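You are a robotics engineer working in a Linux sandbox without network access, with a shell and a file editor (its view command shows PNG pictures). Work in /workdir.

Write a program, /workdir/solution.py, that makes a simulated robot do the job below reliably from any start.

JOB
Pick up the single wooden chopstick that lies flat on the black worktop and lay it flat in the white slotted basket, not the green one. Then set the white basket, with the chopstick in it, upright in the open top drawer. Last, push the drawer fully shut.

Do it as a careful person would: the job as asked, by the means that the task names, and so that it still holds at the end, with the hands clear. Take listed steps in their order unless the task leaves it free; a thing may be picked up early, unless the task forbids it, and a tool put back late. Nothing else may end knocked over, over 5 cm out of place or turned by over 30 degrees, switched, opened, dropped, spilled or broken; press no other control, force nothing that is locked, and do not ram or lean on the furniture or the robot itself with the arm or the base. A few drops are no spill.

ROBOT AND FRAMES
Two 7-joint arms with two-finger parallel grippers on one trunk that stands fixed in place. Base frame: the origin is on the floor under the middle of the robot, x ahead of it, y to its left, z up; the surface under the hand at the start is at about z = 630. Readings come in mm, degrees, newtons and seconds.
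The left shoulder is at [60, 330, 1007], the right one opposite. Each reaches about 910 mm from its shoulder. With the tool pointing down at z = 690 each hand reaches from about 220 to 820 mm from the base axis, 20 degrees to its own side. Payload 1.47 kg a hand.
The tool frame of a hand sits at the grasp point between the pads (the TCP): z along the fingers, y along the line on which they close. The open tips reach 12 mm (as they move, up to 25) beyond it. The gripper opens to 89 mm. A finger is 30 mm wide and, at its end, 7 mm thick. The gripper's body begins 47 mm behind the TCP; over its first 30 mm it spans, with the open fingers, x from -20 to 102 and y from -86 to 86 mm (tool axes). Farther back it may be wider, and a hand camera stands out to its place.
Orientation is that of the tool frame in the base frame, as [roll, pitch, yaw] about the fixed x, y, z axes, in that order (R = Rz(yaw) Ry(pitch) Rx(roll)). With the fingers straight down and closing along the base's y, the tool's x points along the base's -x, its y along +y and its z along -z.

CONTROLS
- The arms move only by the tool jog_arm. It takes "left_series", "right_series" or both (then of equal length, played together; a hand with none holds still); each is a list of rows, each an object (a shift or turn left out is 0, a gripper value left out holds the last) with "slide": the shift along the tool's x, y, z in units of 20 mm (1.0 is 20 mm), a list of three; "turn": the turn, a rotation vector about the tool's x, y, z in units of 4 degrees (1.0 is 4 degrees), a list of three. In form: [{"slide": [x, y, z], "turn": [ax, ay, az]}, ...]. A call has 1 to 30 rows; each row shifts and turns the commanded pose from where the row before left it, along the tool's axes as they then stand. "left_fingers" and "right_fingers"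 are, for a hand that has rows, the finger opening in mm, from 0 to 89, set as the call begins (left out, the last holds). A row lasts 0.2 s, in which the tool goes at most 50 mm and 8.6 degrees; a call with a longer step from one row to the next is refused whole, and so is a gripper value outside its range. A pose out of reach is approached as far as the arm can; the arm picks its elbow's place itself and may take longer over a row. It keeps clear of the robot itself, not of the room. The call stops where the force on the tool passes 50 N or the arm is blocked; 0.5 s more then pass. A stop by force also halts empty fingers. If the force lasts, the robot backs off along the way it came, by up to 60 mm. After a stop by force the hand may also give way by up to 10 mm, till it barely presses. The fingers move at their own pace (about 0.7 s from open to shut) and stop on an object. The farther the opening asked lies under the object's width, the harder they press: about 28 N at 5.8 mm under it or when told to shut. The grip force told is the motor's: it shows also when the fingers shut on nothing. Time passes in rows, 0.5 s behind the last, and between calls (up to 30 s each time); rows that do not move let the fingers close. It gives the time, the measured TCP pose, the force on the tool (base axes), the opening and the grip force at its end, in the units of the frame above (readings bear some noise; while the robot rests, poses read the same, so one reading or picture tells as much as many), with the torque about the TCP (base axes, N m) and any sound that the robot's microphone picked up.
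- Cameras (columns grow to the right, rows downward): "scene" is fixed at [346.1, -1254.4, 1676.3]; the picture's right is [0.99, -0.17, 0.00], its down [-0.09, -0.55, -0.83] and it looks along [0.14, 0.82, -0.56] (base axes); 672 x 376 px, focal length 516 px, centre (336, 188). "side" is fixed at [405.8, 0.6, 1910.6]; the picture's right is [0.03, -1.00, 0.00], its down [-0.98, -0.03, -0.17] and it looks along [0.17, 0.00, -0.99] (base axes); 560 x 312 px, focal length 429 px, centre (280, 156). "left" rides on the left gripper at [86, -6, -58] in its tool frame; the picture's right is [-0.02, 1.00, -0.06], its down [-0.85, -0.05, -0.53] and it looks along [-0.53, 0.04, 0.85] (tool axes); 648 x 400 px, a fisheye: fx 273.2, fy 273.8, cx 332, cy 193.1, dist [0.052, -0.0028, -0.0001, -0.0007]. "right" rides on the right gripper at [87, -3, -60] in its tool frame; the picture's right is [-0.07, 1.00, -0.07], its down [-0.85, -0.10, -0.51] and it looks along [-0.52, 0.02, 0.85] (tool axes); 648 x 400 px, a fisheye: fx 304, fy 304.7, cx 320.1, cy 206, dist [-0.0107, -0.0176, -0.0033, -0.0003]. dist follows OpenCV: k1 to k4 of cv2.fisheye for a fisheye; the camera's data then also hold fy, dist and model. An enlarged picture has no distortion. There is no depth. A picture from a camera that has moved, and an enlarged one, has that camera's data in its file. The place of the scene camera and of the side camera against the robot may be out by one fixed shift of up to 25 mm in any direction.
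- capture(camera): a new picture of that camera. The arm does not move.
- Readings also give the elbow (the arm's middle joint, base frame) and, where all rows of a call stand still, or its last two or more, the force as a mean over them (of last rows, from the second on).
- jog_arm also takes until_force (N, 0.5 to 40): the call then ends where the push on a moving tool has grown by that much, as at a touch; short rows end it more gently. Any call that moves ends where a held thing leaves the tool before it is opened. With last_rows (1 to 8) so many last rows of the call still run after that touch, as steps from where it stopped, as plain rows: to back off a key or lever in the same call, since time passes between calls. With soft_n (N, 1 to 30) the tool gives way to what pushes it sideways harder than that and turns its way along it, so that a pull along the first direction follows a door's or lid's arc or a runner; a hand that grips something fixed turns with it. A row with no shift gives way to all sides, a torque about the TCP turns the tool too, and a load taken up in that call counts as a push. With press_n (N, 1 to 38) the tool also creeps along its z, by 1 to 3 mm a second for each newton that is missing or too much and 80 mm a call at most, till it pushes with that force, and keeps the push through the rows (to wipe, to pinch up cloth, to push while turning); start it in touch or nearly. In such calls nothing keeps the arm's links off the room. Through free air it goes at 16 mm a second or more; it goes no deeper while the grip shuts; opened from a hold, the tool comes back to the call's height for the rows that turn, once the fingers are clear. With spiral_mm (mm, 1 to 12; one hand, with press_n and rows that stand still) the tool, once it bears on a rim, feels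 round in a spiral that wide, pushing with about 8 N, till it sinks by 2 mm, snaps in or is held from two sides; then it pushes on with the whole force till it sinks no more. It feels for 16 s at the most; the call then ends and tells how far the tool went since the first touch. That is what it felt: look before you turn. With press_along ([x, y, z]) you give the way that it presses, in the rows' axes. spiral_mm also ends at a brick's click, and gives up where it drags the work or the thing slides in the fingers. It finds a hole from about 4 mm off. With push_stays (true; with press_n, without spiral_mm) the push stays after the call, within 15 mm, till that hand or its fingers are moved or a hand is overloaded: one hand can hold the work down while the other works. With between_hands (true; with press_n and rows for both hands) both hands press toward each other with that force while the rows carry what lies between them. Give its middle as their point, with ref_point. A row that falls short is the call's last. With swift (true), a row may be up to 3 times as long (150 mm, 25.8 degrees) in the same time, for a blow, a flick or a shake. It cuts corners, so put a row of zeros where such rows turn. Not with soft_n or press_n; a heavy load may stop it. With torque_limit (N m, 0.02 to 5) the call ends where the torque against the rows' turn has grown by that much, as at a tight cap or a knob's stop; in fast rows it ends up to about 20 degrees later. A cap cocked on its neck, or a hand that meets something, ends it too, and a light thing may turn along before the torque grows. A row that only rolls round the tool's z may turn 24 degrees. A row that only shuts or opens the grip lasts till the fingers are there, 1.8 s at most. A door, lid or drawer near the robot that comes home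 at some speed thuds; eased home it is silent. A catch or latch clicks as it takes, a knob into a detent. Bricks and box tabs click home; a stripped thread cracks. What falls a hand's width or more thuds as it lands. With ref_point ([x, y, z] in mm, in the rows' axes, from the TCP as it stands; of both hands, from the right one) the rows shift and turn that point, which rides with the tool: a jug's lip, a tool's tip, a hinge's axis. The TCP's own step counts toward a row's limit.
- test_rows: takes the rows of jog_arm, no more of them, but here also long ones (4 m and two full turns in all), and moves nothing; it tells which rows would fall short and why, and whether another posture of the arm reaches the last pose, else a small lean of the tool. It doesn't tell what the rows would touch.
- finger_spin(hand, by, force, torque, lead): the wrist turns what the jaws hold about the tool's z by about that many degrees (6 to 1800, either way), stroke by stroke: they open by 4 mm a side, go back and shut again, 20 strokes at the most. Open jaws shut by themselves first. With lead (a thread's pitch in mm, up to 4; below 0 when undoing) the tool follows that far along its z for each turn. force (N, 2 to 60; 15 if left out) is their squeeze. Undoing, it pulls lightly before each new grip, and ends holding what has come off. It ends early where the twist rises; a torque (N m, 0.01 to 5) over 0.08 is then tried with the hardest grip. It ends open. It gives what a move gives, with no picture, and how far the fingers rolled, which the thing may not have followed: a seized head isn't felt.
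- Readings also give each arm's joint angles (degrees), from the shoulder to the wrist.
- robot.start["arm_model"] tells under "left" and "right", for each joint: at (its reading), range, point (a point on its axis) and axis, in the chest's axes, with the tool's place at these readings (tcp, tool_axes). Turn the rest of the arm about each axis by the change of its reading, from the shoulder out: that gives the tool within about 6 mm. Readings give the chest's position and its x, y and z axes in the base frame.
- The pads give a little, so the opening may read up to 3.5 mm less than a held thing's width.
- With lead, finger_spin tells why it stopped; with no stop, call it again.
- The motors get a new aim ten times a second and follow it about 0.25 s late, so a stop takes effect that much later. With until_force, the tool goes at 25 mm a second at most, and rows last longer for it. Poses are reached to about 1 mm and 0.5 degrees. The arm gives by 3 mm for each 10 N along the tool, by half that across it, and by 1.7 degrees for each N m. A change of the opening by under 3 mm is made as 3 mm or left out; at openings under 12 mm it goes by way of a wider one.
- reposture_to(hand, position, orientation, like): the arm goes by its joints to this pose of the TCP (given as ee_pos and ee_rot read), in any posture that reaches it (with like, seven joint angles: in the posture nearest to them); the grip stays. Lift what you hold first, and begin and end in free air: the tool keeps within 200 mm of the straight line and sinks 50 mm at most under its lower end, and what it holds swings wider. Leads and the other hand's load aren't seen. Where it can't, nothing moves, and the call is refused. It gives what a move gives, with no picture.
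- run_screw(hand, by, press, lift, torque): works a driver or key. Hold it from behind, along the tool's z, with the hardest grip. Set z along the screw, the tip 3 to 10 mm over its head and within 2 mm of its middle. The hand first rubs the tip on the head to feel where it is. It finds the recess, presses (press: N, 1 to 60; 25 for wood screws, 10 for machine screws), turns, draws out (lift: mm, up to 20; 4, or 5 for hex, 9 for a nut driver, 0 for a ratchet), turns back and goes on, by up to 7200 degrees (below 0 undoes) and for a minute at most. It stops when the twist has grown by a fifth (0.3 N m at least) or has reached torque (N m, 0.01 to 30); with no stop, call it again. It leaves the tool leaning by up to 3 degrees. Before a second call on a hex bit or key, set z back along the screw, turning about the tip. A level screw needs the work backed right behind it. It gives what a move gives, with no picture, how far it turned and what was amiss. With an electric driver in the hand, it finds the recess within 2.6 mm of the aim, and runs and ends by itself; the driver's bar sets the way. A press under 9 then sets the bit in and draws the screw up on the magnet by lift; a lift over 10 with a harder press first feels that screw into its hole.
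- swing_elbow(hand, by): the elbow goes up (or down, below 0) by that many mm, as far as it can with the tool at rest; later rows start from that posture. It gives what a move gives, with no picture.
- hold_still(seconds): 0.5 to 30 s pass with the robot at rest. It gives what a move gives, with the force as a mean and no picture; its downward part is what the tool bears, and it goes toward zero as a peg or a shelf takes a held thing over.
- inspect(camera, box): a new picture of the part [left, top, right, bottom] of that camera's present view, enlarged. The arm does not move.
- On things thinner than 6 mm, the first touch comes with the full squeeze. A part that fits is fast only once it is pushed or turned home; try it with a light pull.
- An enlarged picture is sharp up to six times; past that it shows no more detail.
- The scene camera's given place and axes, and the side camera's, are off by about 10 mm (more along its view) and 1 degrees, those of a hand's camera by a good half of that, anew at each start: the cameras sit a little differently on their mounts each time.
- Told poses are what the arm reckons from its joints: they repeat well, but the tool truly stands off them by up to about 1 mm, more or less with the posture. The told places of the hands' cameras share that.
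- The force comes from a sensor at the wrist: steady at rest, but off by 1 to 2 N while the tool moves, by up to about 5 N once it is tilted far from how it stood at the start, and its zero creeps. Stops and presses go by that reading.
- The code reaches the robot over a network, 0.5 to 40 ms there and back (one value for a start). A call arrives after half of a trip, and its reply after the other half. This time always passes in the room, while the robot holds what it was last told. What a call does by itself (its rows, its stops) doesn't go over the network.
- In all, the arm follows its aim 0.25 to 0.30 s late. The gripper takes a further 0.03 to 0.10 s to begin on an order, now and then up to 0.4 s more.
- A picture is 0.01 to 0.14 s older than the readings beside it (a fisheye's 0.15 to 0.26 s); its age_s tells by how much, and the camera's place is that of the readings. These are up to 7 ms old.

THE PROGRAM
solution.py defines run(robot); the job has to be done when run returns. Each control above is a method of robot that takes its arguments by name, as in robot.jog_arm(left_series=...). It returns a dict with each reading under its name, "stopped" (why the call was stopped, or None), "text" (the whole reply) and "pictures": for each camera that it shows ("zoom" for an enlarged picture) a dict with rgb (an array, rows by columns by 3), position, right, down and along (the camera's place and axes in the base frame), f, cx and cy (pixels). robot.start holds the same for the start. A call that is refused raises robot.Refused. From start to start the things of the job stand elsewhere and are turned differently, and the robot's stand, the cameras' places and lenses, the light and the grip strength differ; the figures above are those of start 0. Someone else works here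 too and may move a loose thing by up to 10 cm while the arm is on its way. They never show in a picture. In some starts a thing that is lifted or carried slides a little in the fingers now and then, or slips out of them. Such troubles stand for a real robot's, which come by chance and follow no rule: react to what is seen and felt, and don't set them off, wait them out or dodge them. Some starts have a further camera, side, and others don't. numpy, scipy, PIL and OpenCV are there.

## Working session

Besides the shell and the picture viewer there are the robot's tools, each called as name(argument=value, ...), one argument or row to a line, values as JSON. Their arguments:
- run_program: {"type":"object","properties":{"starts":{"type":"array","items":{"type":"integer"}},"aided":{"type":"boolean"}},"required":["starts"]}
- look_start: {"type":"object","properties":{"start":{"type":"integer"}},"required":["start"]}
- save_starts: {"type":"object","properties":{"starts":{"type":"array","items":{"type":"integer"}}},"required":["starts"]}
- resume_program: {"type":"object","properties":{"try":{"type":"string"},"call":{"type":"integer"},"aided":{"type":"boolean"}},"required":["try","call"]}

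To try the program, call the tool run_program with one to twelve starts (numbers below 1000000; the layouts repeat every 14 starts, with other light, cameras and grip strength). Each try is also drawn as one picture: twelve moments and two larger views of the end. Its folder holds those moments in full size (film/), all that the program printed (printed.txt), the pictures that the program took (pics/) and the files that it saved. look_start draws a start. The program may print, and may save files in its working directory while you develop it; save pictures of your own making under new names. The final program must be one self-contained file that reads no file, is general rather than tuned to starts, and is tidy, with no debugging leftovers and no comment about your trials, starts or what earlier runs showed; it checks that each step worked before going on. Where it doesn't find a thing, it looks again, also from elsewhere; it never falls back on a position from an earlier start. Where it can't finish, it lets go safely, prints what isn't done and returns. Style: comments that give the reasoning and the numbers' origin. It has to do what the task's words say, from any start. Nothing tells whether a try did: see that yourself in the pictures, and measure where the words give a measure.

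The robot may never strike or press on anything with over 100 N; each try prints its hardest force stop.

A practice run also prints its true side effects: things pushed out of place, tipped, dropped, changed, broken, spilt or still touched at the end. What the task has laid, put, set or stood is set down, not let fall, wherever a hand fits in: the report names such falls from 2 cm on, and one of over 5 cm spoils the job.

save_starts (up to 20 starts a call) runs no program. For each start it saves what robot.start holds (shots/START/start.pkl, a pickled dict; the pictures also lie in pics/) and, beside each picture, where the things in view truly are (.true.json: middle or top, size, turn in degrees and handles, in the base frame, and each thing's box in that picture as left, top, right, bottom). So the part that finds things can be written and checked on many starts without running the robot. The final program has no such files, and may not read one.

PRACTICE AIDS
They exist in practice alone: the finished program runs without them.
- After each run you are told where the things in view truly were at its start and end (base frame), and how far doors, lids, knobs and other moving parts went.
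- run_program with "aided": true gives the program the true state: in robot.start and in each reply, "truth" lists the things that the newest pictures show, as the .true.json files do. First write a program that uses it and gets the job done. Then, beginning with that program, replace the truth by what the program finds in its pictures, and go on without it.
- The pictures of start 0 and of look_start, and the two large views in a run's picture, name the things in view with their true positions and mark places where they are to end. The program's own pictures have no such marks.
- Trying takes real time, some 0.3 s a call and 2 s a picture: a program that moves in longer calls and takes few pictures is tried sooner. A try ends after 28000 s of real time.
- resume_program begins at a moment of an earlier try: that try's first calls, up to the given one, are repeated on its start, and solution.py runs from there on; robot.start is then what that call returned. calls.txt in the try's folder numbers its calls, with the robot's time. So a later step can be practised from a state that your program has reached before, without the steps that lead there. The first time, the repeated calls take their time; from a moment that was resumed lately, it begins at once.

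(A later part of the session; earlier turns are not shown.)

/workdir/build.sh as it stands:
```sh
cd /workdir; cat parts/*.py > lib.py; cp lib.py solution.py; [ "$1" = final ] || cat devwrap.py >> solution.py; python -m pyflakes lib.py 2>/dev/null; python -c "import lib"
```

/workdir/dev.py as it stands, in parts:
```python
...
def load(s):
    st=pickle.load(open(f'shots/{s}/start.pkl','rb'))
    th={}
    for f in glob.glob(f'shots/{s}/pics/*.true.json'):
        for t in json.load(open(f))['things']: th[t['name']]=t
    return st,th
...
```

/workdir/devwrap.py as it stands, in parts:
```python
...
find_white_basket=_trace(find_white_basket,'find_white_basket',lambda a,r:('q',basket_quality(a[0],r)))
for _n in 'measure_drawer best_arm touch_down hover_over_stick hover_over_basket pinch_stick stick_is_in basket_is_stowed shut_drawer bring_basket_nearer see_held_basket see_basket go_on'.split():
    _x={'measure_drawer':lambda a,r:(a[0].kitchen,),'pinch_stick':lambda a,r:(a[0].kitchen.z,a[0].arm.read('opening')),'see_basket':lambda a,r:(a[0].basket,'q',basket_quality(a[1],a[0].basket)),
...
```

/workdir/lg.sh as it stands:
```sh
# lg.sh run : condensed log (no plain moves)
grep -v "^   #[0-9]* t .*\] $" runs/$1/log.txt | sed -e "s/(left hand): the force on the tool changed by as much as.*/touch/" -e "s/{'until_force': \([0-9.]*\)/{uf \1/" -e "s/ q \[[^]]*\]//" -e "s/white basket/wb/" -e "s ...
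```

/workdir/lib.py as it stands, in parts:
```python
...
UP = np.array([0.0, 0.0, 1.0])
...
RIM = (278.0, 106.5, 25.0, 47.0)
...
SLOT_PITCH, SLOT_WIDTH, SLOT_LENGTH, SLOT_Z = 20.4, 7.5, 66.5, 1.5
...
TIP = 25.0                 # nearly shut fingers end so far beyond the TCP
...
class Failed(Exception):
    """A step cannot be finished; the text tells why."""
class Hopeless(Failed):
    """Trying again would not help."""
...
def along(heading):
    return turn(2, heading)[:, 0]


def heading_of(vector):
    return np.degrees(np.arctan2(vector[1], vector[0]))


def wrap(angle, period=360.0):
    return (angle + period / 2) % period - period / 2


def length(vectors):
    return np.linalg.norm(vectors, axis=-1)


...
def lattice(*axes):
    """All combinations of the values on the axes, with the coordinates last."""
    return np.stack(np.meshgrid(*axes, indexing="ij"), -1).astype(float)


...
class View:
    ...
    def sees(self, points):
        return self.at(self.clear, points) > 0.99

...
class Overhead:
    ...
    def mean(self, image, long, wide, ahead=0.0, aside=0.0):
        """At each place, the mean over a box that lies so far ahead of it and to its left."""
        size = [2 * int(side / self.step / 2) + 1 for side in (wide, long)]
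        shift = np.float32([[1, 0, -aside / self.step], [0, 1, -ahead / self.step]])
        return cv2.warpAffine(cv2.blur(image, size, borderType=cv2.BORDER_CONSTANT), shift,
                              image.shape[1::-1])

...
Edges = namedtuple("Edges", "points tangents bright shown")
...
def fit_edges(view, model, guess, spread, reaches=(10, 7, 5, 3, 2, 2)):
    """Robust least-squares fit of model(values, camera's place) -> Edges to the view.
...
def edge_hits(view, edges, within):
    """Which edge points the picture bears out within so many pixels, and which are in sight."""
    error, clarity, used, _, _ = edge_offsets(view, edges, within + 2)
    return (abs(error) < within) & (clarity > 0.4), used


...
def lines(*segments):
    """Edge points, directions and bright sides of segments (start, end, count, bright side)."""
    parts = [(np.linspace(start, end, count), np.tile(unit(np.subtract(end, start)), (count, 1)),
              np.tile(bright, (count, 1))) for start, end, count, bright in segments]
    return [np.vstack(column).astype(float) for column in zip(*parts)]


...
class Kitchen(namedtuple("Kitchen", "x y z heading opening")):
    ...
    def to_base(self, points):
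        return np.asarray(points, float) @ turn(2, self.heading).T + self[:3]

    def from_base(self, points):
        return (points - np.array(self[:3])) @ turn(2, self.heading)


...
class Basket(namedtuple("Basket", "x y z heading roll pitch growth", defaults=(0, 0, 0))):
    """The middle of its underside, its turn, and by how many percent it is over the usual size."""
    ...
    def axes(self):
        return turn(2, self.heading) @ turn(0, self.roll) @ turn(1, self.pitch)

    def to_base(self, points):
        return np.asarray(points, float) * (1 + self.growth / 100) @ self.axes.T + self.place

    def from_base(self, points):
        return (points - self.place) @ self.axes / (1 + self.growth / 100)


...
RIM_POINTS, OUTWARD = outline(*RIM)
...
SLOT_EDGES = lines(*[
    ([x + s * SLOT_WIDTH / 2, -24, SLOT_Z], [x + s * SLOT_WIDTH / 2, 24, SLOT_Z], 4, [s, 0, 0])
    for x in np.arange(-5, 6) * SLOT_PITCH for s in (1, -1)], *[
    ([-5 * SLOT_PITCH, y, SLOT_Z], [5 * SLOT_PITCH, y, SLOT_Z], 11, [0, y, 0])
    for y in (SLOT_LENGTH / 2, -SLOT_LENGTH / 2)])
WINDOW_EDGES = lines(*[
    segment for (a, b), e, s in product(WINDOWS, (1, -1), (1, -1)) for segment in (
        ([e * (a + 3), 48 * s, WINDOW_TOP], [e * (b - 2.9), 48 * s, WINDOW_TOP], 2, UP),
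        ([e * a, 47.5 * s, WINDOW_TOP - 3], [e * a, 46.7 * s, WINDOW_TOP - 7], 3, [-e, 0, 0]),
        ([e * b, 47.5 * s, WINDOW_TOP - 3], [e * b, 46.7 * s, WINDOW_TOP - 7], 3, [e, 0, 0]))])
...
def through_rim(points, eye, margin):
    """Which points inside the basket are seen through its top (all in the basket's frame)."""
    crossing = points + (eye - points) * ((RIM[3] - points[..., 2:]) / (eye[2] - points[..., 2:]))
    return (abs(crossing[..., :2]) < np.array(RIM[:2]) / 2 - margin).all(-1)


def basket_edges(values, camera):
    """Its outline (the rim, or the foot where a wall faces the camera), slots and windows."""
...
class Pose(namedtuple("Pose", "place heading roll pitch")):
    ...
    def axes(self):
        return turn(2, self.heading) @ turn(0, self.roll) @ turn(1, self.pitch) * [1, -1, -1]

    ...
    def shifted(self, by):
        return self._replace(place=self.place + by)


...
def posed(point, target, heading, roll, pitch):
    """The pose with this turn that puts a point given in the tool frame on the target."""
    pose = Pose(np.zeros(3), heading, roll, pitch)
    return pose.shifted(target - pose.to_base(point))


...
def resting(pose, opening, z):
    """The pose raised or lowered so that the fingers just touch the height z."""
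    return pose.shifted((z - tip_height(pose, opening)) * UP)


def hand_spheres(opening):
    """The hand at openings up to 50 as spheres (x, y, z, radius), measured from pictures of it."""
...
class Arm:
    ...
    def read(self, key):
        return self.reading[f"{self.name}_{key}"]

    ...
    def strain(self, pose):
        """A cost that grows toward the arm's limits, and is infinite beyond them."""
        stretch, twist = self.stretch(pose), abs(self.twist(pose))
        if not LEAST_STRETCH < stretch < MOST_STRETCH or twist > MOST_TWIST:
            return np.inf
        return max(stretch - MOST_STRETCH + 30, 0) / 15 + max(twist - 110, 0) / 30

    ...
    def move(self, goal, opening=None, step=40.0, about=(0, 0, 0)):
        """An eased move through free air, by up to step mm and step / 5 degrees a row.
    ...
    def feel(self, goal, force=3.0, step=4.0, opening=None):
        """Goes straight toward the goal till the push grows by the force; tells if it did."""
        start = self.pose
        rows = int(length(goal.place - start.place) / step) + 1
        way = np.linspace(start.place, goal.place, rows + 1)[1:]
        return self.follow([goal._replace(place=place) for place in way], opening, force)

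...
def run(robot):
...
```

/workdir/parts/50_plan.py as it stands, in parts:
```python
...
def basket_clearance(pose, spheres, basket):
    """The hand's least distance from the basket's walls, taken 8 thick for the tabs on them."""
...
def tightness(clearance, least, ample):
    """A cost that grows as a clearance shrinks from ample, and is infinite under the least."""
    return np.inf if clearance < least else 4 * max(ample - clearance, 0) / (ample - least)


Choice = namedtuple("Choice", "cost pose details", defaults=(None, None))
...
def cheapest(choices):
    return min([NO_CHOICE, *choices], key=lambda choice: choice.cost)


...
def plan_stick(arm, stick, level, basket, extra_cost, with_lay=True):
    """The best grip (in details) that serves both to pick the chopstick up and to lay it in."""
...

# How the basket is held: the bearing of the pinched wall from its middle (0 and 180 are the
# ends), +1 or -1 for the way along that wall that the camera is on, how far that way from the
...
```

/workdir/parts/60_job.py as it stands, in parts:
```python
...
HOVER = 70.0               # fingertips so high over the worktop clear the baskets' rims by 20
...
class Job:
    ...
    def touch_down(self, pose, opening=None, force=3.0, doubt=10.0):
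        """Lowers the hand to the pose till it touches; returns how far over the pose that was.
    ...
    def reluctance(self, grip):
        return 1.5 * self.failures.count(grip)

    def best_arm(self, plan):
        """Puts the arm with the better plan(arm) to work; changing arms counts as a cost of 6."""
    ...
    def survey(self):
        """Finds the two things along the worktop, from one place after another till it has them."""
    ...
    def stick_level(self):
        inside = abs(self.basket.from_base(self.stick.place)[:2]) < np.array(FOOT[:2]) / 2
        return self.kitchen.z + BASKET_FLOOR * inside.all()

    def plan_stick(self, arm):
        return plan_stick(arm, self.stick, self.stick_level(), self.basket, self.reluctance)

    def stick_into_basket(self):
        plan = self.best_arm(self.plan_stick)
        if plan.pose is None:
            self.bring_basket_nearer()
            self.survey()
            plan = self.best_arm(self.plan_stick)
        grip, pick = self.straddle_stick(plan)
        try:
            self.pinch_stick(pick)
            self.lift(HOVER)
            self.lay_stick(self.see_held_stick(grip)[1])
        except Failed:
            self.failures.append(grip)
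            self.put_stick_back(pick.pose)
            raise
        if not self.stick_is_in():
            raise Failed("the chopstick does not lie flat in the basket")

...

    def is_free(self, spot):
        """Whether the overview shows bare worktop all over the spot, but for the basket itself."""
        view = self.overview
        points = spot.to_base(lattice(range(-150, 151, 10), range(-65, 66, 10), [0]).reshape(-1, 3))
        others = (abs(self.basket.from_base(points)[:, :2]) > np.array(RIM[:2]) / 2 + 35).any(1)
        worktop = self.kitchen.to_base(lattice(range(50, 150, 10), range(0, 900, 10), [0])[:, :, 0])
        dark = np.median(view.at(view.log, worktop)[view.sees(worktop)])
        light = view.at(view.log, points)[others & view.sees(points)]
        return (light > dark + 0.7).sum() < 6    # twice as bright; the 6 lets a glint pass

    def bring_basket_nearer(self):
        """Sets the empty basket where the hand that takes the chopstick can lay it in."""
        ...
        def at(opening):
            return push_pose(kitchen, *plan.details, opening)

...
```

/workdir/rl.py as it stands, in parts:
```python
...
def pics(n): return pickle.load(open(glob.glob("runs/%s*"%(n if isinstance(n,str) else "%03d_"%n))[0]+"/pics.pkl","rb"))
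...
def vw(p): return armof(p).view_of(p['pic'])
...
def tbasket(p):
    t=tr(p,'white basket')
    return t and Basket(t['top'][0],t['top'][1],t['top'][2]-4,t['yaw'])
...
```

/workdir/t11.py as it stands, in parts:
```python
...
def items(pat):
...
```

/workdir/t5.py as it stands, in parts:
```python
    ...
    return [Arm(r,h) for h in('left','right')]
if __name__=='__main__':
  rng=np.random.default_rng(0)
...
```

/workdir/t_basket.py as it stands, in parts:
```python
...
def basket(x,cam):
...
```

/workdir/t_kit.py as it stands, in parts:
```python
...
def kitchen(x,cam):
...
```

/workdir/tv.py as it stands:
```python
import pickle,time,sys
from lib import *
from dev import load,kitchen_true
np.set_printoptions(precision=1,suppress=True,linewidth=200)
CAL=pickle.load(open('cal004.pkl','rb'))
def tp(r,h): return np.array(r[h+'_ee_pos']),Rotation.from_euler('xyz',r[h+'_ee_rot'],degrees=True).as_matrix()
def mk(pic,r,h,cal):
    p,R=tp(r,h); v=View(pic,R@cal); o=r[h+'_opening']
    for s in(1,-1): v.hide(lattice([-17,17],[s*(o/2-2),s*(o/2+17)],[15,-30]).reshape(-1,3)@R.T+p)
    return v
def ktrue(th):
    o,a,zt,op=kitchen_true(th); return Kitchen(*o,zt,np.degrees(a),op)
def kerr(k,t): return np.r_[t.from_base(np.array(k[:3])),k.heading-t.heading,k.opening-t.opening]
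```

View /workdir/runs/019_start12/pics/000_side.png

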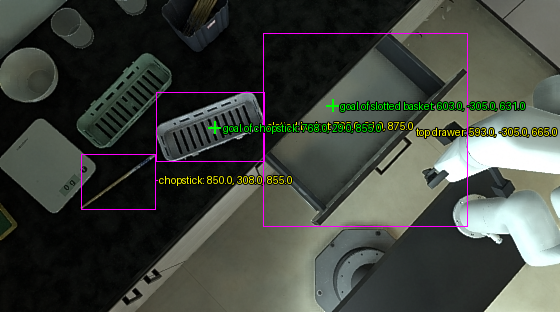

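View /workdir/runs/019_start12/pics/000_left.png

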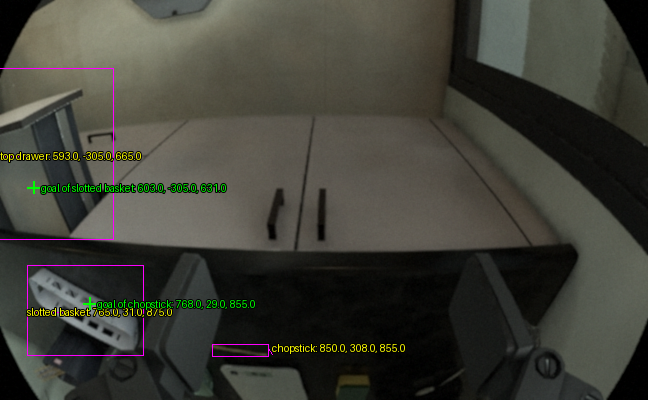

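```bash
cd /workdir && cat dev.py | head -40; python - <<'E'
from tv import *
for s in range(20):
    st,th=load(s); K=ktrue(th); c=th['chopstick']; b=th['white basket']
    print(s,'robot in K',K.from_base(np.zeros(3))[:2].round(),'hd',round(K.heading),'z',round(K.z),'S',np.round(c['centre'][:2]),round(c['yaw']),c.get('size'),'B',np.round(b['top'][:2]),round(b['yaw']),'dS',round(length(np.array(c['centre'][:2])-[60,330])),round(length(np.array(c['centre'][:2]))),'open',round(K.opening))
print(th.keys())
E
```

```text
import json,glob,pickle,numpy as np
def load(s):
    st=pickle.load(open(f'shots/{s}/start.pkl','rb'))
    th={}
    for f in glob.glob(f'shots/{s}/pics/*.true.json'):
        for t in json.load(open(f))['things']: th[t['name']]=t
    return st,th
def kitchen_true(th):
    """origin: handle of the shut drawer; u into cabinet"""
    d=th['top drawer']; h=np.array(d['handles'][0]); c=np.array(th['top drawer inside']['top'])
    u=(c-h)[:2]; a=np.arctan2(u[1],u[0])
    u=np.array([np.cos(a),np.sin(a)])
    return h[:2]+u*d['now'],a,c[2]+220,d['now']
0 robot in K [-609.  345.] hd -5 z 850 S [784. 301.] -28 [240.0, 7.0, 7.0] B [702.  18.] -99 dS 725 840 open 280
1 robot in K [-610.  268.] hd -2 z 841 S [803. 350.] 89 [240.0, 7.0, 7.0] B [731.  93.] -171 dS 743 876 open 280
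2 robot in K [-635.  336.] hd 50 z 841 S [170. 944.] -67 [240.0, 7.0, 7.0] B [379. 684.] 108 dS 624 959 open 280
3 robot in K [-572.  233.] hd -3 z 845 S [773. 308.] 27 [240.0, 7.0, 7.0] B [711. -12.] 65 dS 713 832 open 307
4 robot in K [-659.  328.] hd 39 z 840 S [417. 789.] -82 [240.0, 7.0, 7.0] B [678. 387.] -74 dS 581 892 open 295
5 robot in K [-637.  287.] hd 45 z 845 S [547. 713.] -27 [240.0, 7.0, 7.0] B [518. 544.] -64 dS 620 899 open 304
6 robot in K [-652.  273.] hd 2 z 847 S [754. 427.] -82 [240.0, 7.0, 7.0] B [792.  22.] 176 dS 701 867 open 280
7 robot in K [-654.  263.] hd -1 z 857 S [749. 530.] 157 [240.0, 7.0, 7.0] B [791. 227.] -157 dS 717 918 open 255
8 robot in K [-570.  233.] hd -5 z 848 S [708. 196.] 164 [240.0, 7.0, 7.0] B [652. -79.] -85 dS 662 735 open 280
9 robot in K [-644.  286.] hd 38 z 843 S [360. 797.] -121 [240.0, 7.0, 7.0] B [531. 570.] -25 dS 555 875 open 304
10 robot in K [-612.  309.] hd 1 z 847 S [857. 317.] 178 [240.0, 7.0, 7.0] B [ 757. -104.] -32 dS 797 914 open 269
11 robot in K [-615.  312.] hd -1 z 841 S [763. 504.] -16 [240.0, 7.0, 7.0] B [749. -95.] -52 dS 724 914 open 280
12 robot in K [-603.  300.] hd 0 z 851 S [850. 308.] 81 [240.0, 7.0, 7.0] B [768.  29.] 66 dS 790 904 open 262
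13 robot in K [-573.  323.] hd 2 z 841 S [732. 389.] -57 [240.0, 7.0, 7.0] B [691. 204.] 171 dS 675 829 open 298
14 robot in K [-609.  345.] hd -5 z 850 S [784. 301.] -28 [240.0, 7.0, 7.0] B [702.  18.] -99 dS 725 840 open 280
15 robot in K [-610.  268.] hd -2 z 841 S [803. 350.] 89 [240.0, 7.0, 7.0] B [731.  93.] -171 dS 743 876 open 280
16 robot in K [-635.  336.] hd 50 z 841 S [170. 944.] -67 [240.0, 7.0, 7.0] B [379. 684.] 108 dS 624 959 open 280
17 robot in K [-572.  233.] hd -3 z 845 S [773. 308.] 27 [240.0, 7.0, 7.0] B [711. -12.] 65 dS 713 832 open 307
18 robot in K [-660.  327.] hd 39 z 840 S [417. 789.] -82 [240.0, 7.0, 7.0] B [678. 386.] -74 dS 581 892 open 295
19 robot in K [-637.  287.] hd 45 z 845 S [547. 713.] -27 [240.0, 7.0, 7.0] B [518. 544.] -64 dS 620 899 open 304
dict_keys(['chopstick', 'white basket', 'slotted basket', 'top drawer inside', 'top drawer'])
```

```bash
cd /workdir && python - <<'E'
import re
p=open('parts/50_plan.py').read()
p=p.replace('''# How the basket is held:''','''NUDGE, NUDGE_OPENING = 42.0, 30.0


def plan_nudge(arm, stick, level, basket, extra_cost):
    """The best pose behind a chopstick that no pinch reaches, to tip it nearer from; details is
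    how far from its middle.  The fingers lean out for reach; past 45 they would ride over it."""
    outward = heading_of(stick.place - arm.shoulder)
    heading = outward + wrap(stick.heading + 90 - outward, 180)
    choices = []
    for offset, pitch in product(range(-90, 91, 30), (-25, -35, -45)):
        behind = stick.place + offset * along(stick.heading) + 17 * along(heading)
        pose = resting(posed([-15, 0, TIP], behind, heading, 0, pitch), NUDGE_OPENING, level)
        clearance = min(basket_clearance(pose.shifted(-pull * along(heading)),
                                         hand_spheres(NUDGE_OPENING), basket) for pull in (0, NUDGE))
        cost = arm.strain(pose) - pitch / 15 + tightness(clearance, 2, 10) + extra_cost(pose, offset)
        choices.append(Choice(cost + length(behind - arm.shoulder) / 20, pose, offset))
    return cheapest(choices)


# How the basket is held:''')
open('parts/50_plan.py','w').write(p)
j=open('parts/60_job.py').read()
j=j.replace('''        plan = self.best_arm(self.plan_stick)
        if plan.pose is None:
            self.bring_basket_nearer()
            self.survey()
            plan = self.best_arm(self.plan_stick)
''','''        plan = self.best_arm(self.plan_stick)
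        for _ in range(5):
            if plan.pose is None:
                if any(self.plan_stick(arm, with_lay=False).pose for arm in self.arms):
                    self.bring_basket_nearer()
                else:
                    self.nudge_stick()
                self.survey()
                plan = self.best_arm(self.plan_stick)
''')
j=j.replace('''    def plan_stick(self, arm):
        return plan_stick(arm, self.stick, self.stick_level(), self.basket, self.reluctance)
''','''    def plan_stick(self, arm, with_lay=True):
        return plan_stick(arm, self.stick, self.stick_level(), self.basket, self.reluctance, with_lay)

    def nudge_stick(self):
        """Draws the chopstick a little nearer with the fingertips."""
        def extra_cost(pose, offset):
            tips = pose.to_base(lattice(range(-12, 25, 4), range(-28, 29, 4), [TIP]).reshape(-1, 3))
            tips[:, 2] = self.kitchen.z
            return 5 * (not self.is_bare(tips)) + 3 * self.reluctance(offset)

        pose, offset = self.best_arm(
            lambda arm: plan_nudge(arm, self.stick, self.kitchen.z, self.basket, extra_cost))[1:]
        if pose is None:
            raise Hopeless("the chopstick is out of reach")
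        arm = self.arm
        arm.move(pose.shifted(HOVER * UP), NUDGE_OPENING)
        if abs(self.touch_down(pose, doubt=self.height_doubt)) > self.height_doubt - 1:
            self.failures.append(offset)
            raise Failed("the fingers did not come down on the worktop behind the chopstick")
        arm.feel(arm.pose.shifted(-NUDGE * along(pose.heading)), force=10.0, step=3)
        arm.move(arm.pose.shifted(10 * (UP + along(pose.heading))), step=8)
''')
j=j.replace('''    def is_free(self, spot):
        """Whether the overview shows bare worktop all over the spot, but for the basket itself."""
        view = self.overview
        points = spot.to_base(lattice(range(-150, 151, 10), range(-65, 66, 10), [0]).reshape(-1, 3))
        others = (abs(self.basket.from_base(points)[:, :2]) > np.array(RIM[:2]) / 2 + 35).any(1)
        worktop = self.kitchen.to_base(lattice(range(50, 150, 10), range(0, 900, 10), [0])[:, :, 0])
        dark = np.median(view.at(view.log, worktop)[view.sees(worktop)])
        light = view.at(view.log, points)[others & view.sees(points)]
        return (light > dark + 0.7).sum() < 6    # twice as bright; the 6 lets a glint pass
''','''    def is_bare(self, points):
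        """Whether the overview shows the black worktop at these points."""
        view = self.overview
        worktop = self.kitchen.to_base(lattice(range(50, 150, 10), range(0, 900, 10), [0])[:, :, 0])
        dark = np.median(view.at(view.log, worktop)[view.sees(worktop)])
        light = view.at(view.log, points)[view.sees(points)]
        return (light > dark + 0.7).sum() < 6    # twice as bright; the 6 lets a glint pass

    def is_free(self, spot):
        """Whether the worktop is bare all over the spot, but for the basket itself."""
        points = spot.to_base(lattice(range(-150, 151, 10), range(-65, 66, 10), [0]).reshape(-1, 3))
        others = (abs(self.basket.from_base(points)[:, :2]) > np.array(RIM[:2]) / 2 + 35).any(1)
        return not others.any() or self.is_bare(points[others])
''')
open('parts/60_job.py','w').write(j)
d=open('devwrap.py').read()
d=d.replace("bring_basket_nearer see_held","bring_basket_nearer nudge_stick see_held")
open('devwrap.py','w').write(d)
E
sh build.sh
```

```text
(no output)
```

run_program(
  starts=[12],
  aided=true,
)

```text
start 12: the program ran to its end; ended at 292 s after 134 calls; force stops 0; side effects: none; picture: runs/020_start12/film.png
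truly, at the start (base frame, mm): chopstick middle [850.0, 308.0, 855.0], turned 81.0 degrees; white basket top [768.0, 29.0, 855.0], turned 66.0 degrees; slotted basket middle [765.0, 31.0, 875.0], turned 66.0 degrees; top drawer inside top [603.0, -305.0, 631.0], turned -90.0 degrees; top drawer middle [593.0, -305.0, 665.0], slid to 261.6 (shut 0.0, open 420.0)
truly, at the end (base frame, mm): chopstick middle [809.0, -224.0, 638.0], turned 87.0 degrees; slotted basket middle [794.0, -226.0, 655.0], turned 89.0 degrees; top drawer middle [854.0, -307.0, 665.0], slid to -0.0 (shut 0.0, open 420.0)
truly, parts that move: top drawer slides from 0 (shut) to 420 (open) mm: 261.6 at the start, 0 to 261.6 on the way, -0 at the end; kitchen scale tare button slides from 0 (shut) to 2 (open) mm: -0 at the start, -0 to -0 on the way, -0 at the end; crockery cupboard door turns from 0 (shut) to 92 (open) degrees: 0 at the start, 0 to 0 on the way, 0 at the end; middle drawer slides from 0 (shut) to 420 (open) mm: 0 at the start, 0 to 0 on the way, 0 at the end
Trouble: the chopstick did not go down onto the basket's floor.
Done: the chopstick is in the white basket, and that is in the shut drawer.
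```

```bash
cd /workdir && sh lg.sh 020_start12 200 | head -120
```

```text
camera_shift -> [-3.   3.5 -2.5]
camera_shift -> [-6.5  4.2  4.2]
find_kitchen -> Kitchen(598.7,-303.0,847.1,-0.50,261.5)
basket_is_stowed -> False
   #5 PIC 0 (chopstick,[850. 308. 855.],81.0,(850.0,859.0)) (wb,[768.  29. 855.],66.0,) tilt (0,0)
camera_shift -> [-3.   3.5 -2.2]
find_white_basket -> B(765.7,28.6,847.6,65.8,,1.80) q 0.86
find_stick -> Stick([849.8 309.4 850.6],81.9,1.02)
best_arm -> Choice(inf,None,None)
best_arm -> Choice(43.2,Pose([856.1 247.9 876. ],-8.1,0,-35),-60)
   #9 t 31.5 l 30 {uf 3.0} [855.6 248.3 881.5] F [ 0.1 -0.1  0.1] o 30.0 {'stopped': 'row 21 touch
touch_down -> 5.5
nudge_stick -> None
   #15 PIC 1 (wb,[768.  29. 855.],66.0,) tilt (0,0)
camera_shift -> [-3.   3.5 -2.5]
find_white_basket -> B(765.4,28.5,847.6,65.8,,1.91) q 0.86
find_stick -> Stick([779.3 341.1 850.6],61.7,1.01)
best_arm -> Choice(8.6,Pose([777.3 342.2 873.9],241.7,6,0),StickGrip(0,-1,0))
   #18 PIC 2 (wb,[768.  29. 855.],66.0,) tilt (0,0)
find_stick -> Stick([783.6 341.5 850.6],61.4,0.87)
hover_over_stick -> (StickGrip(0,-1,0),Choice(2.54,Pose([781.6 342.6 873.9],241.4,6,0),22.0))
   #21 t 60.2 l 30 {uf 3.0, 'left_fingers': 22.0} [781.2 342.5 879. ] F [-0.2  0.   0.6] o 22.4 {'stopped': 'row 21 touch
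touch_down -> 5.1
   #25 PIC 3 (wb,[768.  29. 855.],66.0,) tilt (0,0)
find_stick -> Stick([781.6 338.6 855.8],61.2,0.89)
hover_over_stick -> (StickGrip(0,-1,0),Choice(2.46,Pose([779.6 339.7 879. ],241.2,6,0),22.0))
   #28 t 72.8 l 20 {uf 3.0, 'left_fingers': 22.0} [779.6 340.  878.7] F [-0.4 -0.1  0.7] o 22.0 {'stopped': 'row 14 touch
touch_down -> -0.30
   #31 t 76.6 l 12 {uf 3.0} [779.6 339.7 878.6] F [-0.2 -0.2  0.5] o 16.0 {'stopped': 'row 4 touch
touch_down -> 0.18
pinch_stick -> None 852.0 6.9
   #36 PIC 4 (wb,[768.  29. 855.],66.0,) tilt (0,0)
held_offset -> -1.00
   #41 PIC 5 (wb,[768.  29. 855.],66.0,) tilt (0,0)
held_offset -> -1.00
see_basket -> True B(783.6,64.0,852.0,65.5,,0.51) q 0.81
   #44 PIC 6 (wb,[768.  29. 855.],66.0,) tilt (0,0)
held_offset -> -0.50
see_basket -> True B(766.6,26.9,852.0,65.6,,0.58) q 0.78
   #47 PIC 7 (wb,[768.  29. 855.],66.0,) tilt (0,0)
held_offset -> -0.50
see_basket -> True B(783.7,64.1,852.0,65.6,,0.49) q 0.81
   #50 PIC 8 (wb,[768.  29. 855.],66.0,) tilt (0,0)
held_offset -> -0.50
see_basket -> True B(766.8,27.1,852.0,65.6,,0.59) q 0.76
   #53 PIC 9 (wb,[768.  29. 855.],66.0,) tilt (0,0)
held_offset -> 0.00
see_basket -> True B(783.6,63.8,852.0,65.5,,0.48) q 0.81
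   #56 PIC 10 (wb,[768.  29. 855.],66.0,) tilt (0,0)
held_offset -> -2.00
see_basket -> True B(766.9,27.0,852.0,65.7,,0.48) q 0.75
   #62 t 131.9 l 20 {uf 3.0} [779.5 339.9 877.9] F [-0.2 -0.2  0.4] o 6.9 {'stopped': 'row 16 touch
touch_down -> -1.10
go_on FAILED the chopstick did not go down onto the basket's floor
basket_is_stowed -> False
   #68 PIC 11 (wb,[768.  29. 855.],66.0,) tilt (0,0)
find_white_basket -> B(765.1,30.4,852.1,65.8,,0.75) q 0.86
find_stick -> Stick([779.3 338.3 855.5],61.6,1.00)
best_arm -> Choice(8.9,Pose([739.3 269.  878.7],61.6,-6,0),StickGrip(0,1,-80))
   #71 PIC 12 (wb,[768.  29. 855.],66.0,) tilt (0,0)
find_stick -> Stick([778.4 332.7 855.5],59.2,0.59)
hover_over_stick -> (StickGrip(0,1,-80),Choice(0.52,Pose([737.5 263.9 877. ],59.2,0,0),22.0))
   #74 t 157.4 l 20 {uf 3.0, 'left_fingers': 22.0} [737.6 263.8 877.3] F [-0.8  0.   1. ] o 21.6 {'stopped': 'row 13 touch
touch_down -> 0.34
pinch_stick -> None 852.3 6.9
   #79 PIC 13 (wb,[768.  29. 855.],66.0,) tilt (0,0)
held_offset -> -80.0
   #82 PIC 14 (wb,[768.  29. 855.],66.0,) tilt (0,0)
held_offset -> -80.0
see_basket -> True B(767.0,27.1,852.3,65.6,,0.35) q 0.78
   #86 t 177.3 l 20 {uf 5.0} [728.6 -43.7 882.1] F [-0.3  0.1  0.7] o 6.9 {'stopped': 'row 16 touch
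touch_down -> -0.58
   #88 PIC 15 (wb,[768.  29. 855.],66.0,) tilt (0,0)
held_offset -> -80.0
   #95 PIC 16 (wb,[768.  29. 855.],66.0,) tilt (0,0)
see_basket -> True B(766.6,29.2,852.3,65.7,,0.51) q 0.89
find_stick -> Stick([767.1  29.5 859.3],65.1,0.97)
stick_is_in -> True
   #98 PIC 17 (wb,[768.  29. 855.],66.0,) tilt (0)
find_kitchen -> Kitchen(600.1,-303.0,849.2,-0.59,263.2)
measure_drawer -> None Kitchen(598.7,-303.4,852.3,-0.61,261.1)
best_arm -> Choice(3.9,Pose([719.3  50.5 895.1],245.7,8.3,0),BasketGrip(90,1,0,0))
   #101 PIC 18 (wb,[768.  29. 855.],66.0,) tilt (0,0)
see_basket -> True B(768.2,29.8,852.3,65.5,,0.76) q 0.87
hover_over_basket -> (BasketGrip(90,1,0,0),Pose([720.9  51.4 895.2],245.5,8.3,0))
   #107 PIC 19 (wb,[765.  30. 885.],65.0,) tilt (1,0)
see_held_basket ->  exp B(767.4,30.5,882.0,65.4,0.20,-0.10,0.76) got B(766.6,30.8,882.0,65.5,0.20,-0.94,0.76) q 0.75
   #111 PIC 20 (wb,[ 529. -223.  884.],89.0,) tilt (1)
see_held_basket ->  exp B(529.5,-222.2,880.8,88.9,0.00,-0.14,0.76) got B(529.3,-222.3,880.0,88.9,0.00,0.14,0.76) q 0.66
   #116 PIC 21 (wb,[ 529. -223.  667.],89.0,) tilt (1)
see_held_basket ->  exp B(529.6,-222.5,662.9,89.5,0.20,0.14,0.76) got B(530.0,-222.4,663.0,89.5,0.20,-0.23,0.76) q 0.73
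   #119 t 240.1 l 30 {uf 6.0} [ 479.7 -222.2  674.6] F [-0.5 -0.1  0.4] o 2.80 {'stopped': 'row 21 touch
touch_down -> -1.13
   #125 PIC 22 (wb,[ 530. -224.  635.],89.0,) tilt (0)
find_stick -> Stick([ 531.5 -222.3  639.4],87.0,0.90)
basket_is_stowed -> True
best_arm -> Choice(2.82,Pose([312.9 -60.4 784.7],-0.61,0,-20.0),(240,0))
   #131 t 278.7 l 26 {uf 40} [587.9 -62.4 761.4] F [-0.6 -0.3 -1.4] o 0.00 {'heard': 'click'}
   #132 t 284.3 l 30 {uf 12} [603.9 -63.4 760.5] F [-0.9  0.1 -1. ] o 0.00 {'stopped': 'row 25 touch
shut_drawer -> None
go_on -> None
```

```bash
cd /workdir && cat pp.py rl.py; python pp.py 020_start12 0 1 5 6
```

```text
# pp.py run idx... : montage of logged pictures
import sys,pickle,glob,cv2,numpy as np
run=glob.glob('runs/%s*'%sys.argv[1])[0]; P=pickle.load(open(run+'/pics.pkl','rb'))
ims=[]
for i in map(int,sys.argv[2:]):
    im=np.ascontiguousarray(P[i]['pic']['rgb'][...,::-1]); cv2.putText(im,str(i),(5,20),0,0.7,(0,255,255),2); ims.append(im)
while len(ims)%2 and len(ims)>1: ims.append(ims[0]*0)
cv2.imwrite('viz/a.png',np.vstack([np.hstack(ims[i:i+2]) for i in range(0,len(ims),2)]))
# helpers on logged runs
import glob,pickle,sys,time
from lib import *
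import lib
np.set_printoptions(precision=1,suppress=True,linewidth=200)
def pics(n): return pickle.load(open(glob.glob("runs/%s*"%(n if isinstance(n,str) else "%03d_"%n))[0]+"/pics.pkl","rb"))
def armof(p):
    a=Arm.__new__(Arm); a.name=p['cam']; a.reading=p['r']; a.camera_shift=p['cal'][a.name]; a.side=1 if a.name=='left' else -1
    a.shoulder=np.array([60,330*a.side,1007.]); return a
def vw(p): return armof(p).view_of(p['pic'])
def tr(p,name):
    c=[t for t in p['truth'] or [] if t['name']==name and not (name=='chopstick' and t.get('tilt',0)>25)]
    return c[0] if c else None
def tbasket(p):
    t=tr(p,'white basket')
    return t and Basket(t['top'][0],t['top'][1],t['top'][2]-4,t['yaw'])
def draw(v,pts,col=(0,0,255),im=None,z=2):
    if im is None: im=cv2.resize(np.clip(v.rgb[...,::-1],0,255).astype(np.uint8),None,fx=z,fy=z)
    for x,y in v.project(pts): cv2.circle(im,(int(z*x+z/2),int(z*y+z/2)),2,col,-1)
    return im
```

View /workdir/viz/a.png

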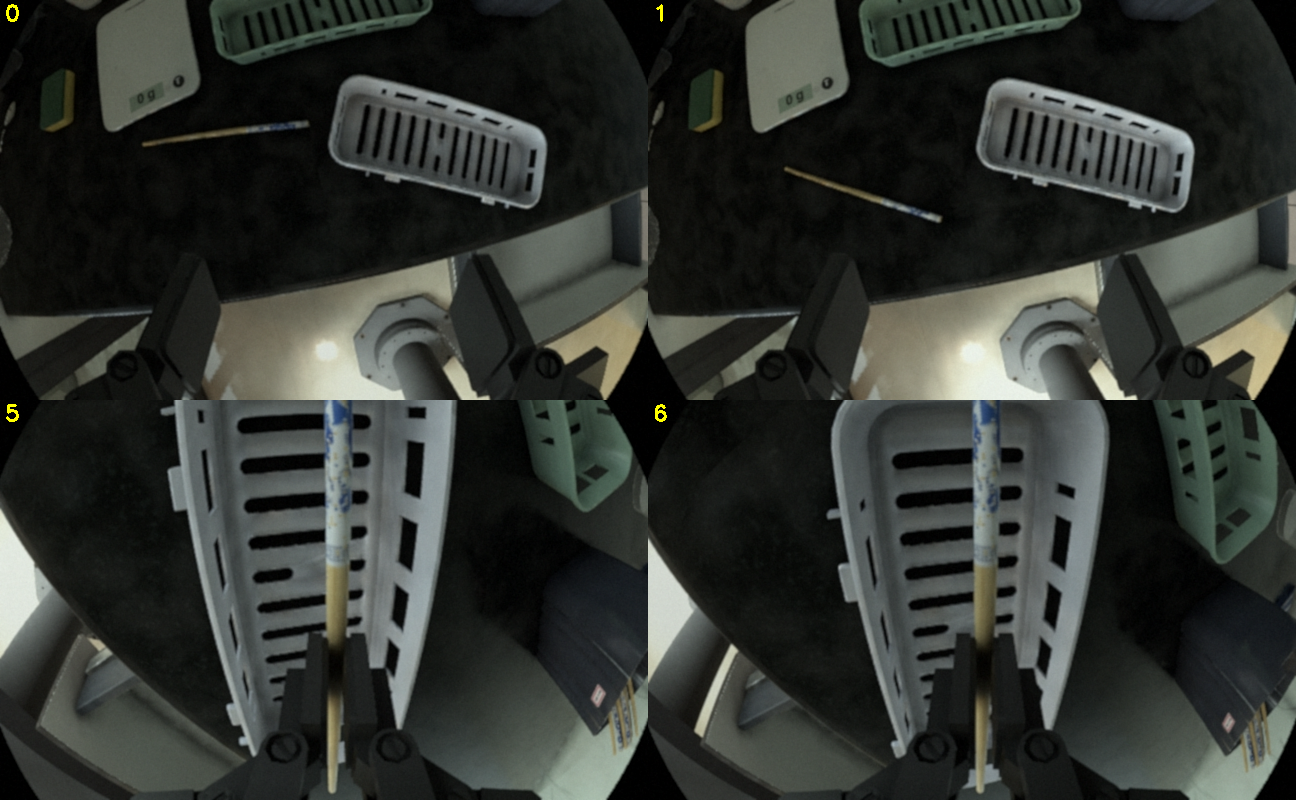

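```bash
cd /workdir && cat > t13.py <<'E'
from rl import *
from multiprocessing import Pool
cv2.setNumThreads(1)
PH=lines(*[([x+s*SLOT_WIDTH/2,-7,SLOT_Z],[x+s*SLOT_WIDTH/2,7,SLOT_Z],4,[s,0,0]) for x in(0,6*SLOT_PITCH,-6*SLOT_PITCH) for s in(1,-1)])
def job(run):
    out=[]
    try: P=pickle.load(open(run+'/pics.pkl','rb'))
    except Exception: return out
    for i,p in enumerate(P):
        if 'cal' not in p or not p.get('truth'): continue
        t=tbasket(p)
        if not t or t.z<800 or t.z>865: continue
        v=vw(p)
        if length(v.place-t.place)>520: continue
        rows=[]
        for k in range(-5,6):
            f=Basket(*fit_edges(v,basket_edges,[*t.to_base([k*SLOT_PITCH,0,0]),*t[3:]],(15,15,2,5,0,0,2),(5,4,3,2,2)))
            within=np.clip(1.4*v.focal[0]/length(v.place-f.place),1.2,3)
            h,u=edge_hits(v,basket_edges(f,v.place),within)
            kind=np.r_[np.tile(abs(OUTWARD[:,0])>0.4,2),np.full(len(SLOT_EDGES[0]),2),np.full(len(WINDOW_EDGES[0]),3)]
            e=Edges(f.to_base(PH[0]),PH[1]@f.axes.T,PH[2]@f.axes.T,through_rim(PH[0],f.from_base(v.place),6))
            ph,pu=edge_hits(v,e,within)
            rows.append([[h[kind==j].sum(),u[kind==j].sum()] for j in range(4)]+[[ph[:8].sum(),pu[:8].sum()],[ph[8:].sum(),pu[8:].sum()],[length((f.place-t.place)[:2]),0]])
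        out.append((run[5:],i,length(v.place-t.place),np.array(rows)))
    return out
if __name__=='__main__':
    R=sum(Pool(8).map(job,sorted(glob.glob('runs/01[0-9]*')+glob.glob('runs/02*'))),[])
    pickle.dump(R,open('t13.pkl','wb')); print(len(R))
E
nproc; time python t13.py; cat > t13b.py <<'E'
import pickle,numpy as np
R=pickle.load(open('t13.pkl','rb'))
q=lambda a:np.sort(a[:,:4,0]/(a[:,:4,1]+6),1)[:,1:].mean(1)
S={'q':q,'q-ph':lambda a:q(a)-0.4*a[:,4:6,0].sum(1)/(a[:,4:6,1].sum(1)+6),
 'q-phcount':lambda a:q(a)-0.02*a[:,4:6,0].sum(1),
 'all':lambda a:a[:,:4,0].sum(1)/(a[:,:4,1].sum(1)+6),
 'all-ph':lambda a:(a[:,:4,0].sum(1)-2*a[:,4:6,0].sum(1))/(a[:,:4,1].sum(1)+6),
 'neutral':lambda a:((a[:,:4,0]+3)/(a[:,:4,1]+6)).mean(1),
 'neutral-ph':lambda a:((a[:,:4,0]+3)/(a[:,:4,1]+6)).mean(1)-0.02*a[:,4:6,0].sum(1)}
G=[r for r in R if q(r[3])[5]>0.5]
print(len(G))
for n,f in S.items():
    m=[(f(a)[5]-f(a)[a[:,6,0]>10].max(),r,i) for r,i,d,a in G]; m.sort()
    print(n,'true min %.2f'%min(f(a)[5] for *_,a in G),'wrong max %.2f'%max(f(a)[a[:,6,0]>10].max() for *_,a in G),['%.2f %s/%d'%x for x in m[:5]],'p10 %.2f'%m[len(m)//10][0])
print(np.bincount([int(a[5,4,0]) for *_,a in G]),np.bincount([int(a[5,5,0]) for *_,a in G]))
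for r,i,d,a in R:
    if r.startswith('020') and i==5: print(a.reshape(11,-1).astype(int))
E
python t13b.py
```

```text
2
151
120
q true min 0.55 wrong max 0.83 ['-0.15 014_start5/4', '-0.10 014_start13/4', '-0.02 020_start12/9', '-0.02 020_start12/7', '-0.02 012_start9/2'] p10 0.04
q-ph true min 0.52 wrong max 0.67 ['-0.04 014_start5/4', '-0.02 012_start9/2', '0.01 014_start13/4', '0.03 012_start9/1', '0.03 020_start12/15'] p10 0.12
q-phcount true min 0.53 wrong max 0.70 ['-0.06 014_start5/4', '-0.02 012_start9/2', '0.01 014_start13/4', '0.03 012_start9/1', '0.03 020_start12/15'] p10 0.12
all true min 0.69 wrong max 0.88 ['-0.05 014_start13/4', '-0.03 020_start12/9', '-0.02 014_start5/4', '-0.02 020_start12/7', '0.01 020_start12/15'] p10 0.07
all-ph true min 0.68 wrong max 0.79 ['0.03 020_start12/15', '0.03 014_start13/4', '0.05 014_start5/4', '0.05 020_start12/9', '0.07 020_start12/7'] p10 0.12
neutral true min 0.61 wrong max 0.77 ['-0.11 014_start5/4', '-0.08 014_start13/4', '-0.02 020_start12/9', '-0.02 020_start12/7', '0.01 014_start8/5'] p10 0.06
neutral-ph true min 0.57 wrong max 0.67 ['-0.02 014_start5/4', '0.03 014_start13/4', '0.04 020_start12/15', '0.06 012_start9/2', '0.07 014_start8/5'] p10 0.13
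[58 31 20  6  4  1] [46 14 13  5 11 14  9  5  1  1  1]
[[ 18  26   1  14  29  32  23  64   0   0   0   0 106   0]
 [ 23  28   1   9  39  42  22  70   0   0   4   4  85   0]
 [ 27  32   1  16  49  52  26  76   0   0   8   8  64   0]
 [ 29  34   2  10  58  62  37  79   3   3   8   8  43   0]
 [ 29  32   1   3  69  72  36  84   8   8   0   0  23   0]
 [ 29  31   1   3  69  72  73  87   2   8   0   0   2   0]
 [ 29  29   1   3  68  71  45  74   8   8   0   0  17   0]
 [ 28  28   0   4  66  69  59  72   8   8   0   0  38   0]
 [ 24  24   1   6  63  66  39  58   8   8   0   0  59   0]
 [ 22  22   1   6  57  60  36  56   8   8   3   3  79   0]
 [ 18  18   0   9  47  50  25  41   0   0   8   8 100   0]]
real	0m9.409s
user	0m16.979s
sys	0m0.837s
```

```bash
cd /workdir && python - <<'E'
s=open('t13.py').read()
s=s.replace("ph,pu=edge_hits(v,e,within)","""pts=lattice([0,-6*SLOT_PITCH,6*SLOT_PITCH],np.linspace(-10,10,8),[SLOT_Z]).reshape(-1,3)
            b,o,a=(v.at(v.log,f.to_base(pts+[x,0,0])) for x in(-8,0,8)); pu=v.sees(f.to_base(pts))&through_rim(pts,f.from_base(v.place),6); ph=(np.minimum(a,b)-o>0.5)&pu""")
open('t13.py','w').write(s)
E
python t13.py; python t13b.py | head -10; sh lg.sh 014_start5 | sed -n 10,40p
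```

```text
151
120
q true min 0.55 wrong max 0.83 ['-0.15 014_start5/4', '-0.10 014_start13/4', '-0.02 020_start12/9', '-0.02 020_start12/7', '-0.02 012_start9/2'] p10 0.04
q-ph true min 0.55 wrong max 0.72 ['-0.08 014_start5/4', '-0.07 014_start13/4', '-0.02 012_start9/2', '0.01 014_start8/5', '0.03 020_start12/15'] p10 0.12
q-phcount true min 0.55 wrong max 0.72 ['-0.08 014_start5/4', '-0.07 014_start13/4', '-0.02 012_start9/2', '0.01 014_start8/5', '0.03 020_start12/15'] p10 0.12
all true min 0.69 wrong max 0.88 ['-0.05 014_start13/4', '-0.03 020_start12/9', '-0.02 014_start5/4', '-0.02 020_start12/7', '0.01 020_start12/15'] p10 0.07
all-ph true min 0.69 wrong max 0.80 ['0.01 020_start12/15', '0.04 014_start13/4', '0.05 014_start5/4', '0.05 020_start12/9', '0.05 014_start5/3'] p10 0.12
neutral true min 0.61 wrong max 0.77 ['-0.11 014_start5/4', '-0.08 014_start13/4', '-0.02 020_start12/9', '-0.02 020_start12/7', '0.01 014_start8/5'] p10 0.06
neutral-ph true min 0.61 wrong max 0.68 ['-0.04 014_start5/4', '0.01 014_start8/5', '0.01 014_start13/4', '0.03 020_start12/15', '0.06 012_start9/2'] p10 0.12
[114   6] [119   1]
[[ 18  26   1  14  29  32  23  64   0   0   0   1 106   0]
   #8 PIC 1 (chopstick,[547. 713. 849.],-27.0,(844.0,853.0)) (wb,[518. 544. 849.],-64.0,) tilt (0,0)
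find_stick -> Stick([547.5 713.9 849.4],-27.0,0.88)
hover_over_stick -> (StickGrip(0,-1,-20),Choice(0.21,Pose([565.3 704.8 870.9],153.0,0,0),22.0))
   #11 t 33.3 l 30 {uf 3.0, 'left_fingers': 22.0} [565.8 704.9 870.9] F [ 0.  -0.2  0.6] o 22.0 {'stopped': 'row 26 touch
touch_down -> -0.02
pinch_stick -> None 845.9 6.5
   #16 PIC 2 (chopstick,[547. 714. 918.],-27.0,(913.0,922.0)) (wb,[518. 544. 849.],-64.0,) tilt (0,0)
held_offset -> -20.0
   #19 PIC 3 (chopstick,[520. 546. 923.],-64.0,(919.0,928.0)) (wb,[518. 544. 849.],-64.0,) tilt (0,0)
held_offset -> -20.0
see_basket -> True B(518.4,543.5,845.9,116.5,,0.15) q 0.82
   #23 t 51.5 l 21 {uf 5.0} [528.1 525.6 874.5] F [0.5 0.  0.6] o 6.5 {'stopped': 'row 15 touch
touch_down -> 0.09
   #25 PIC 4 (chopstick,[517. 544. 853.],-63.0,(848.0,857.0)) (wb,[518. 544. 849.],-64.0,) tilt (0,0)
held_offset -> -19.0
   #32 PIC 5 (chopstick,[518. 544. 853.],-63.0,(848.0,857.0)) (wb,[518. 544. 849.],-64.0,) tilt (0,0)
camera_shift -> [-0.8  5.2  1. ]
see_basket -> True B(519.5,543.9,845.9,116.6,,0.52) q 0.87
find_stick -> Stick([519.7 544.5 852.9],-63.1,0.96)
stick_is_in -> True
   #35 PIC 6 (chopstick,[518. 544. 853.],-63.0,(848.0,857.0)) (wb,[518. 544. 849.],-64.0,) tilt (0)
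find_kitchen -> Kitchen(657.8,244.7,845.2,45.0,305.3)
measure_drawer -> None Kitchen(657.6,244.5,845.9,45.0,304.8)
best_arm -> Choice(0.46,Pose([565.9 567.1 888.7],296.6,-8.3,0),BasketGrip(270,-1,0,0))
   #38 PIC 7 (chopstick,[518. 544. 853.],-63.0,(848.0,857.0)) (wb,[518. 544. 849.],-64.0,) tilt (0,0)
see_basket -> True B(518.4,543.1,845.9,116.6,,0.32) q 0.83
hover_over_basket -> (BasketGrip(270,-1,0,0),Pose([564.7 566.3 888.7],296.6,-8.3,0))
   #44 PIC 8 (chopstick,[521. 545. 883.],-63.0,(878.0,888.0)) (wb,[519. 545. 879.],-63.0,) tilt (0,0)
see_held_basket ->  exp B(518.3,543.4,875.7,116.6,,0.32) got B(519.5,544.6,875.7,116.6,-0.00,0.03,0.32) q 0.74
   #49 PIC 9 (chopstick,[558. 145. 882.],-46.0,(877.0,887.0)) (wb,[557. 144. 879.],-45.0,) tilt (0)
see_held_basket ->  exp B(557.5,143.5,875.5,135.1,-0.10,0.03,0.32) got B(557.0,143.4,875.3,135.0,-0.10,-0.26,0.32) q 0.68
```

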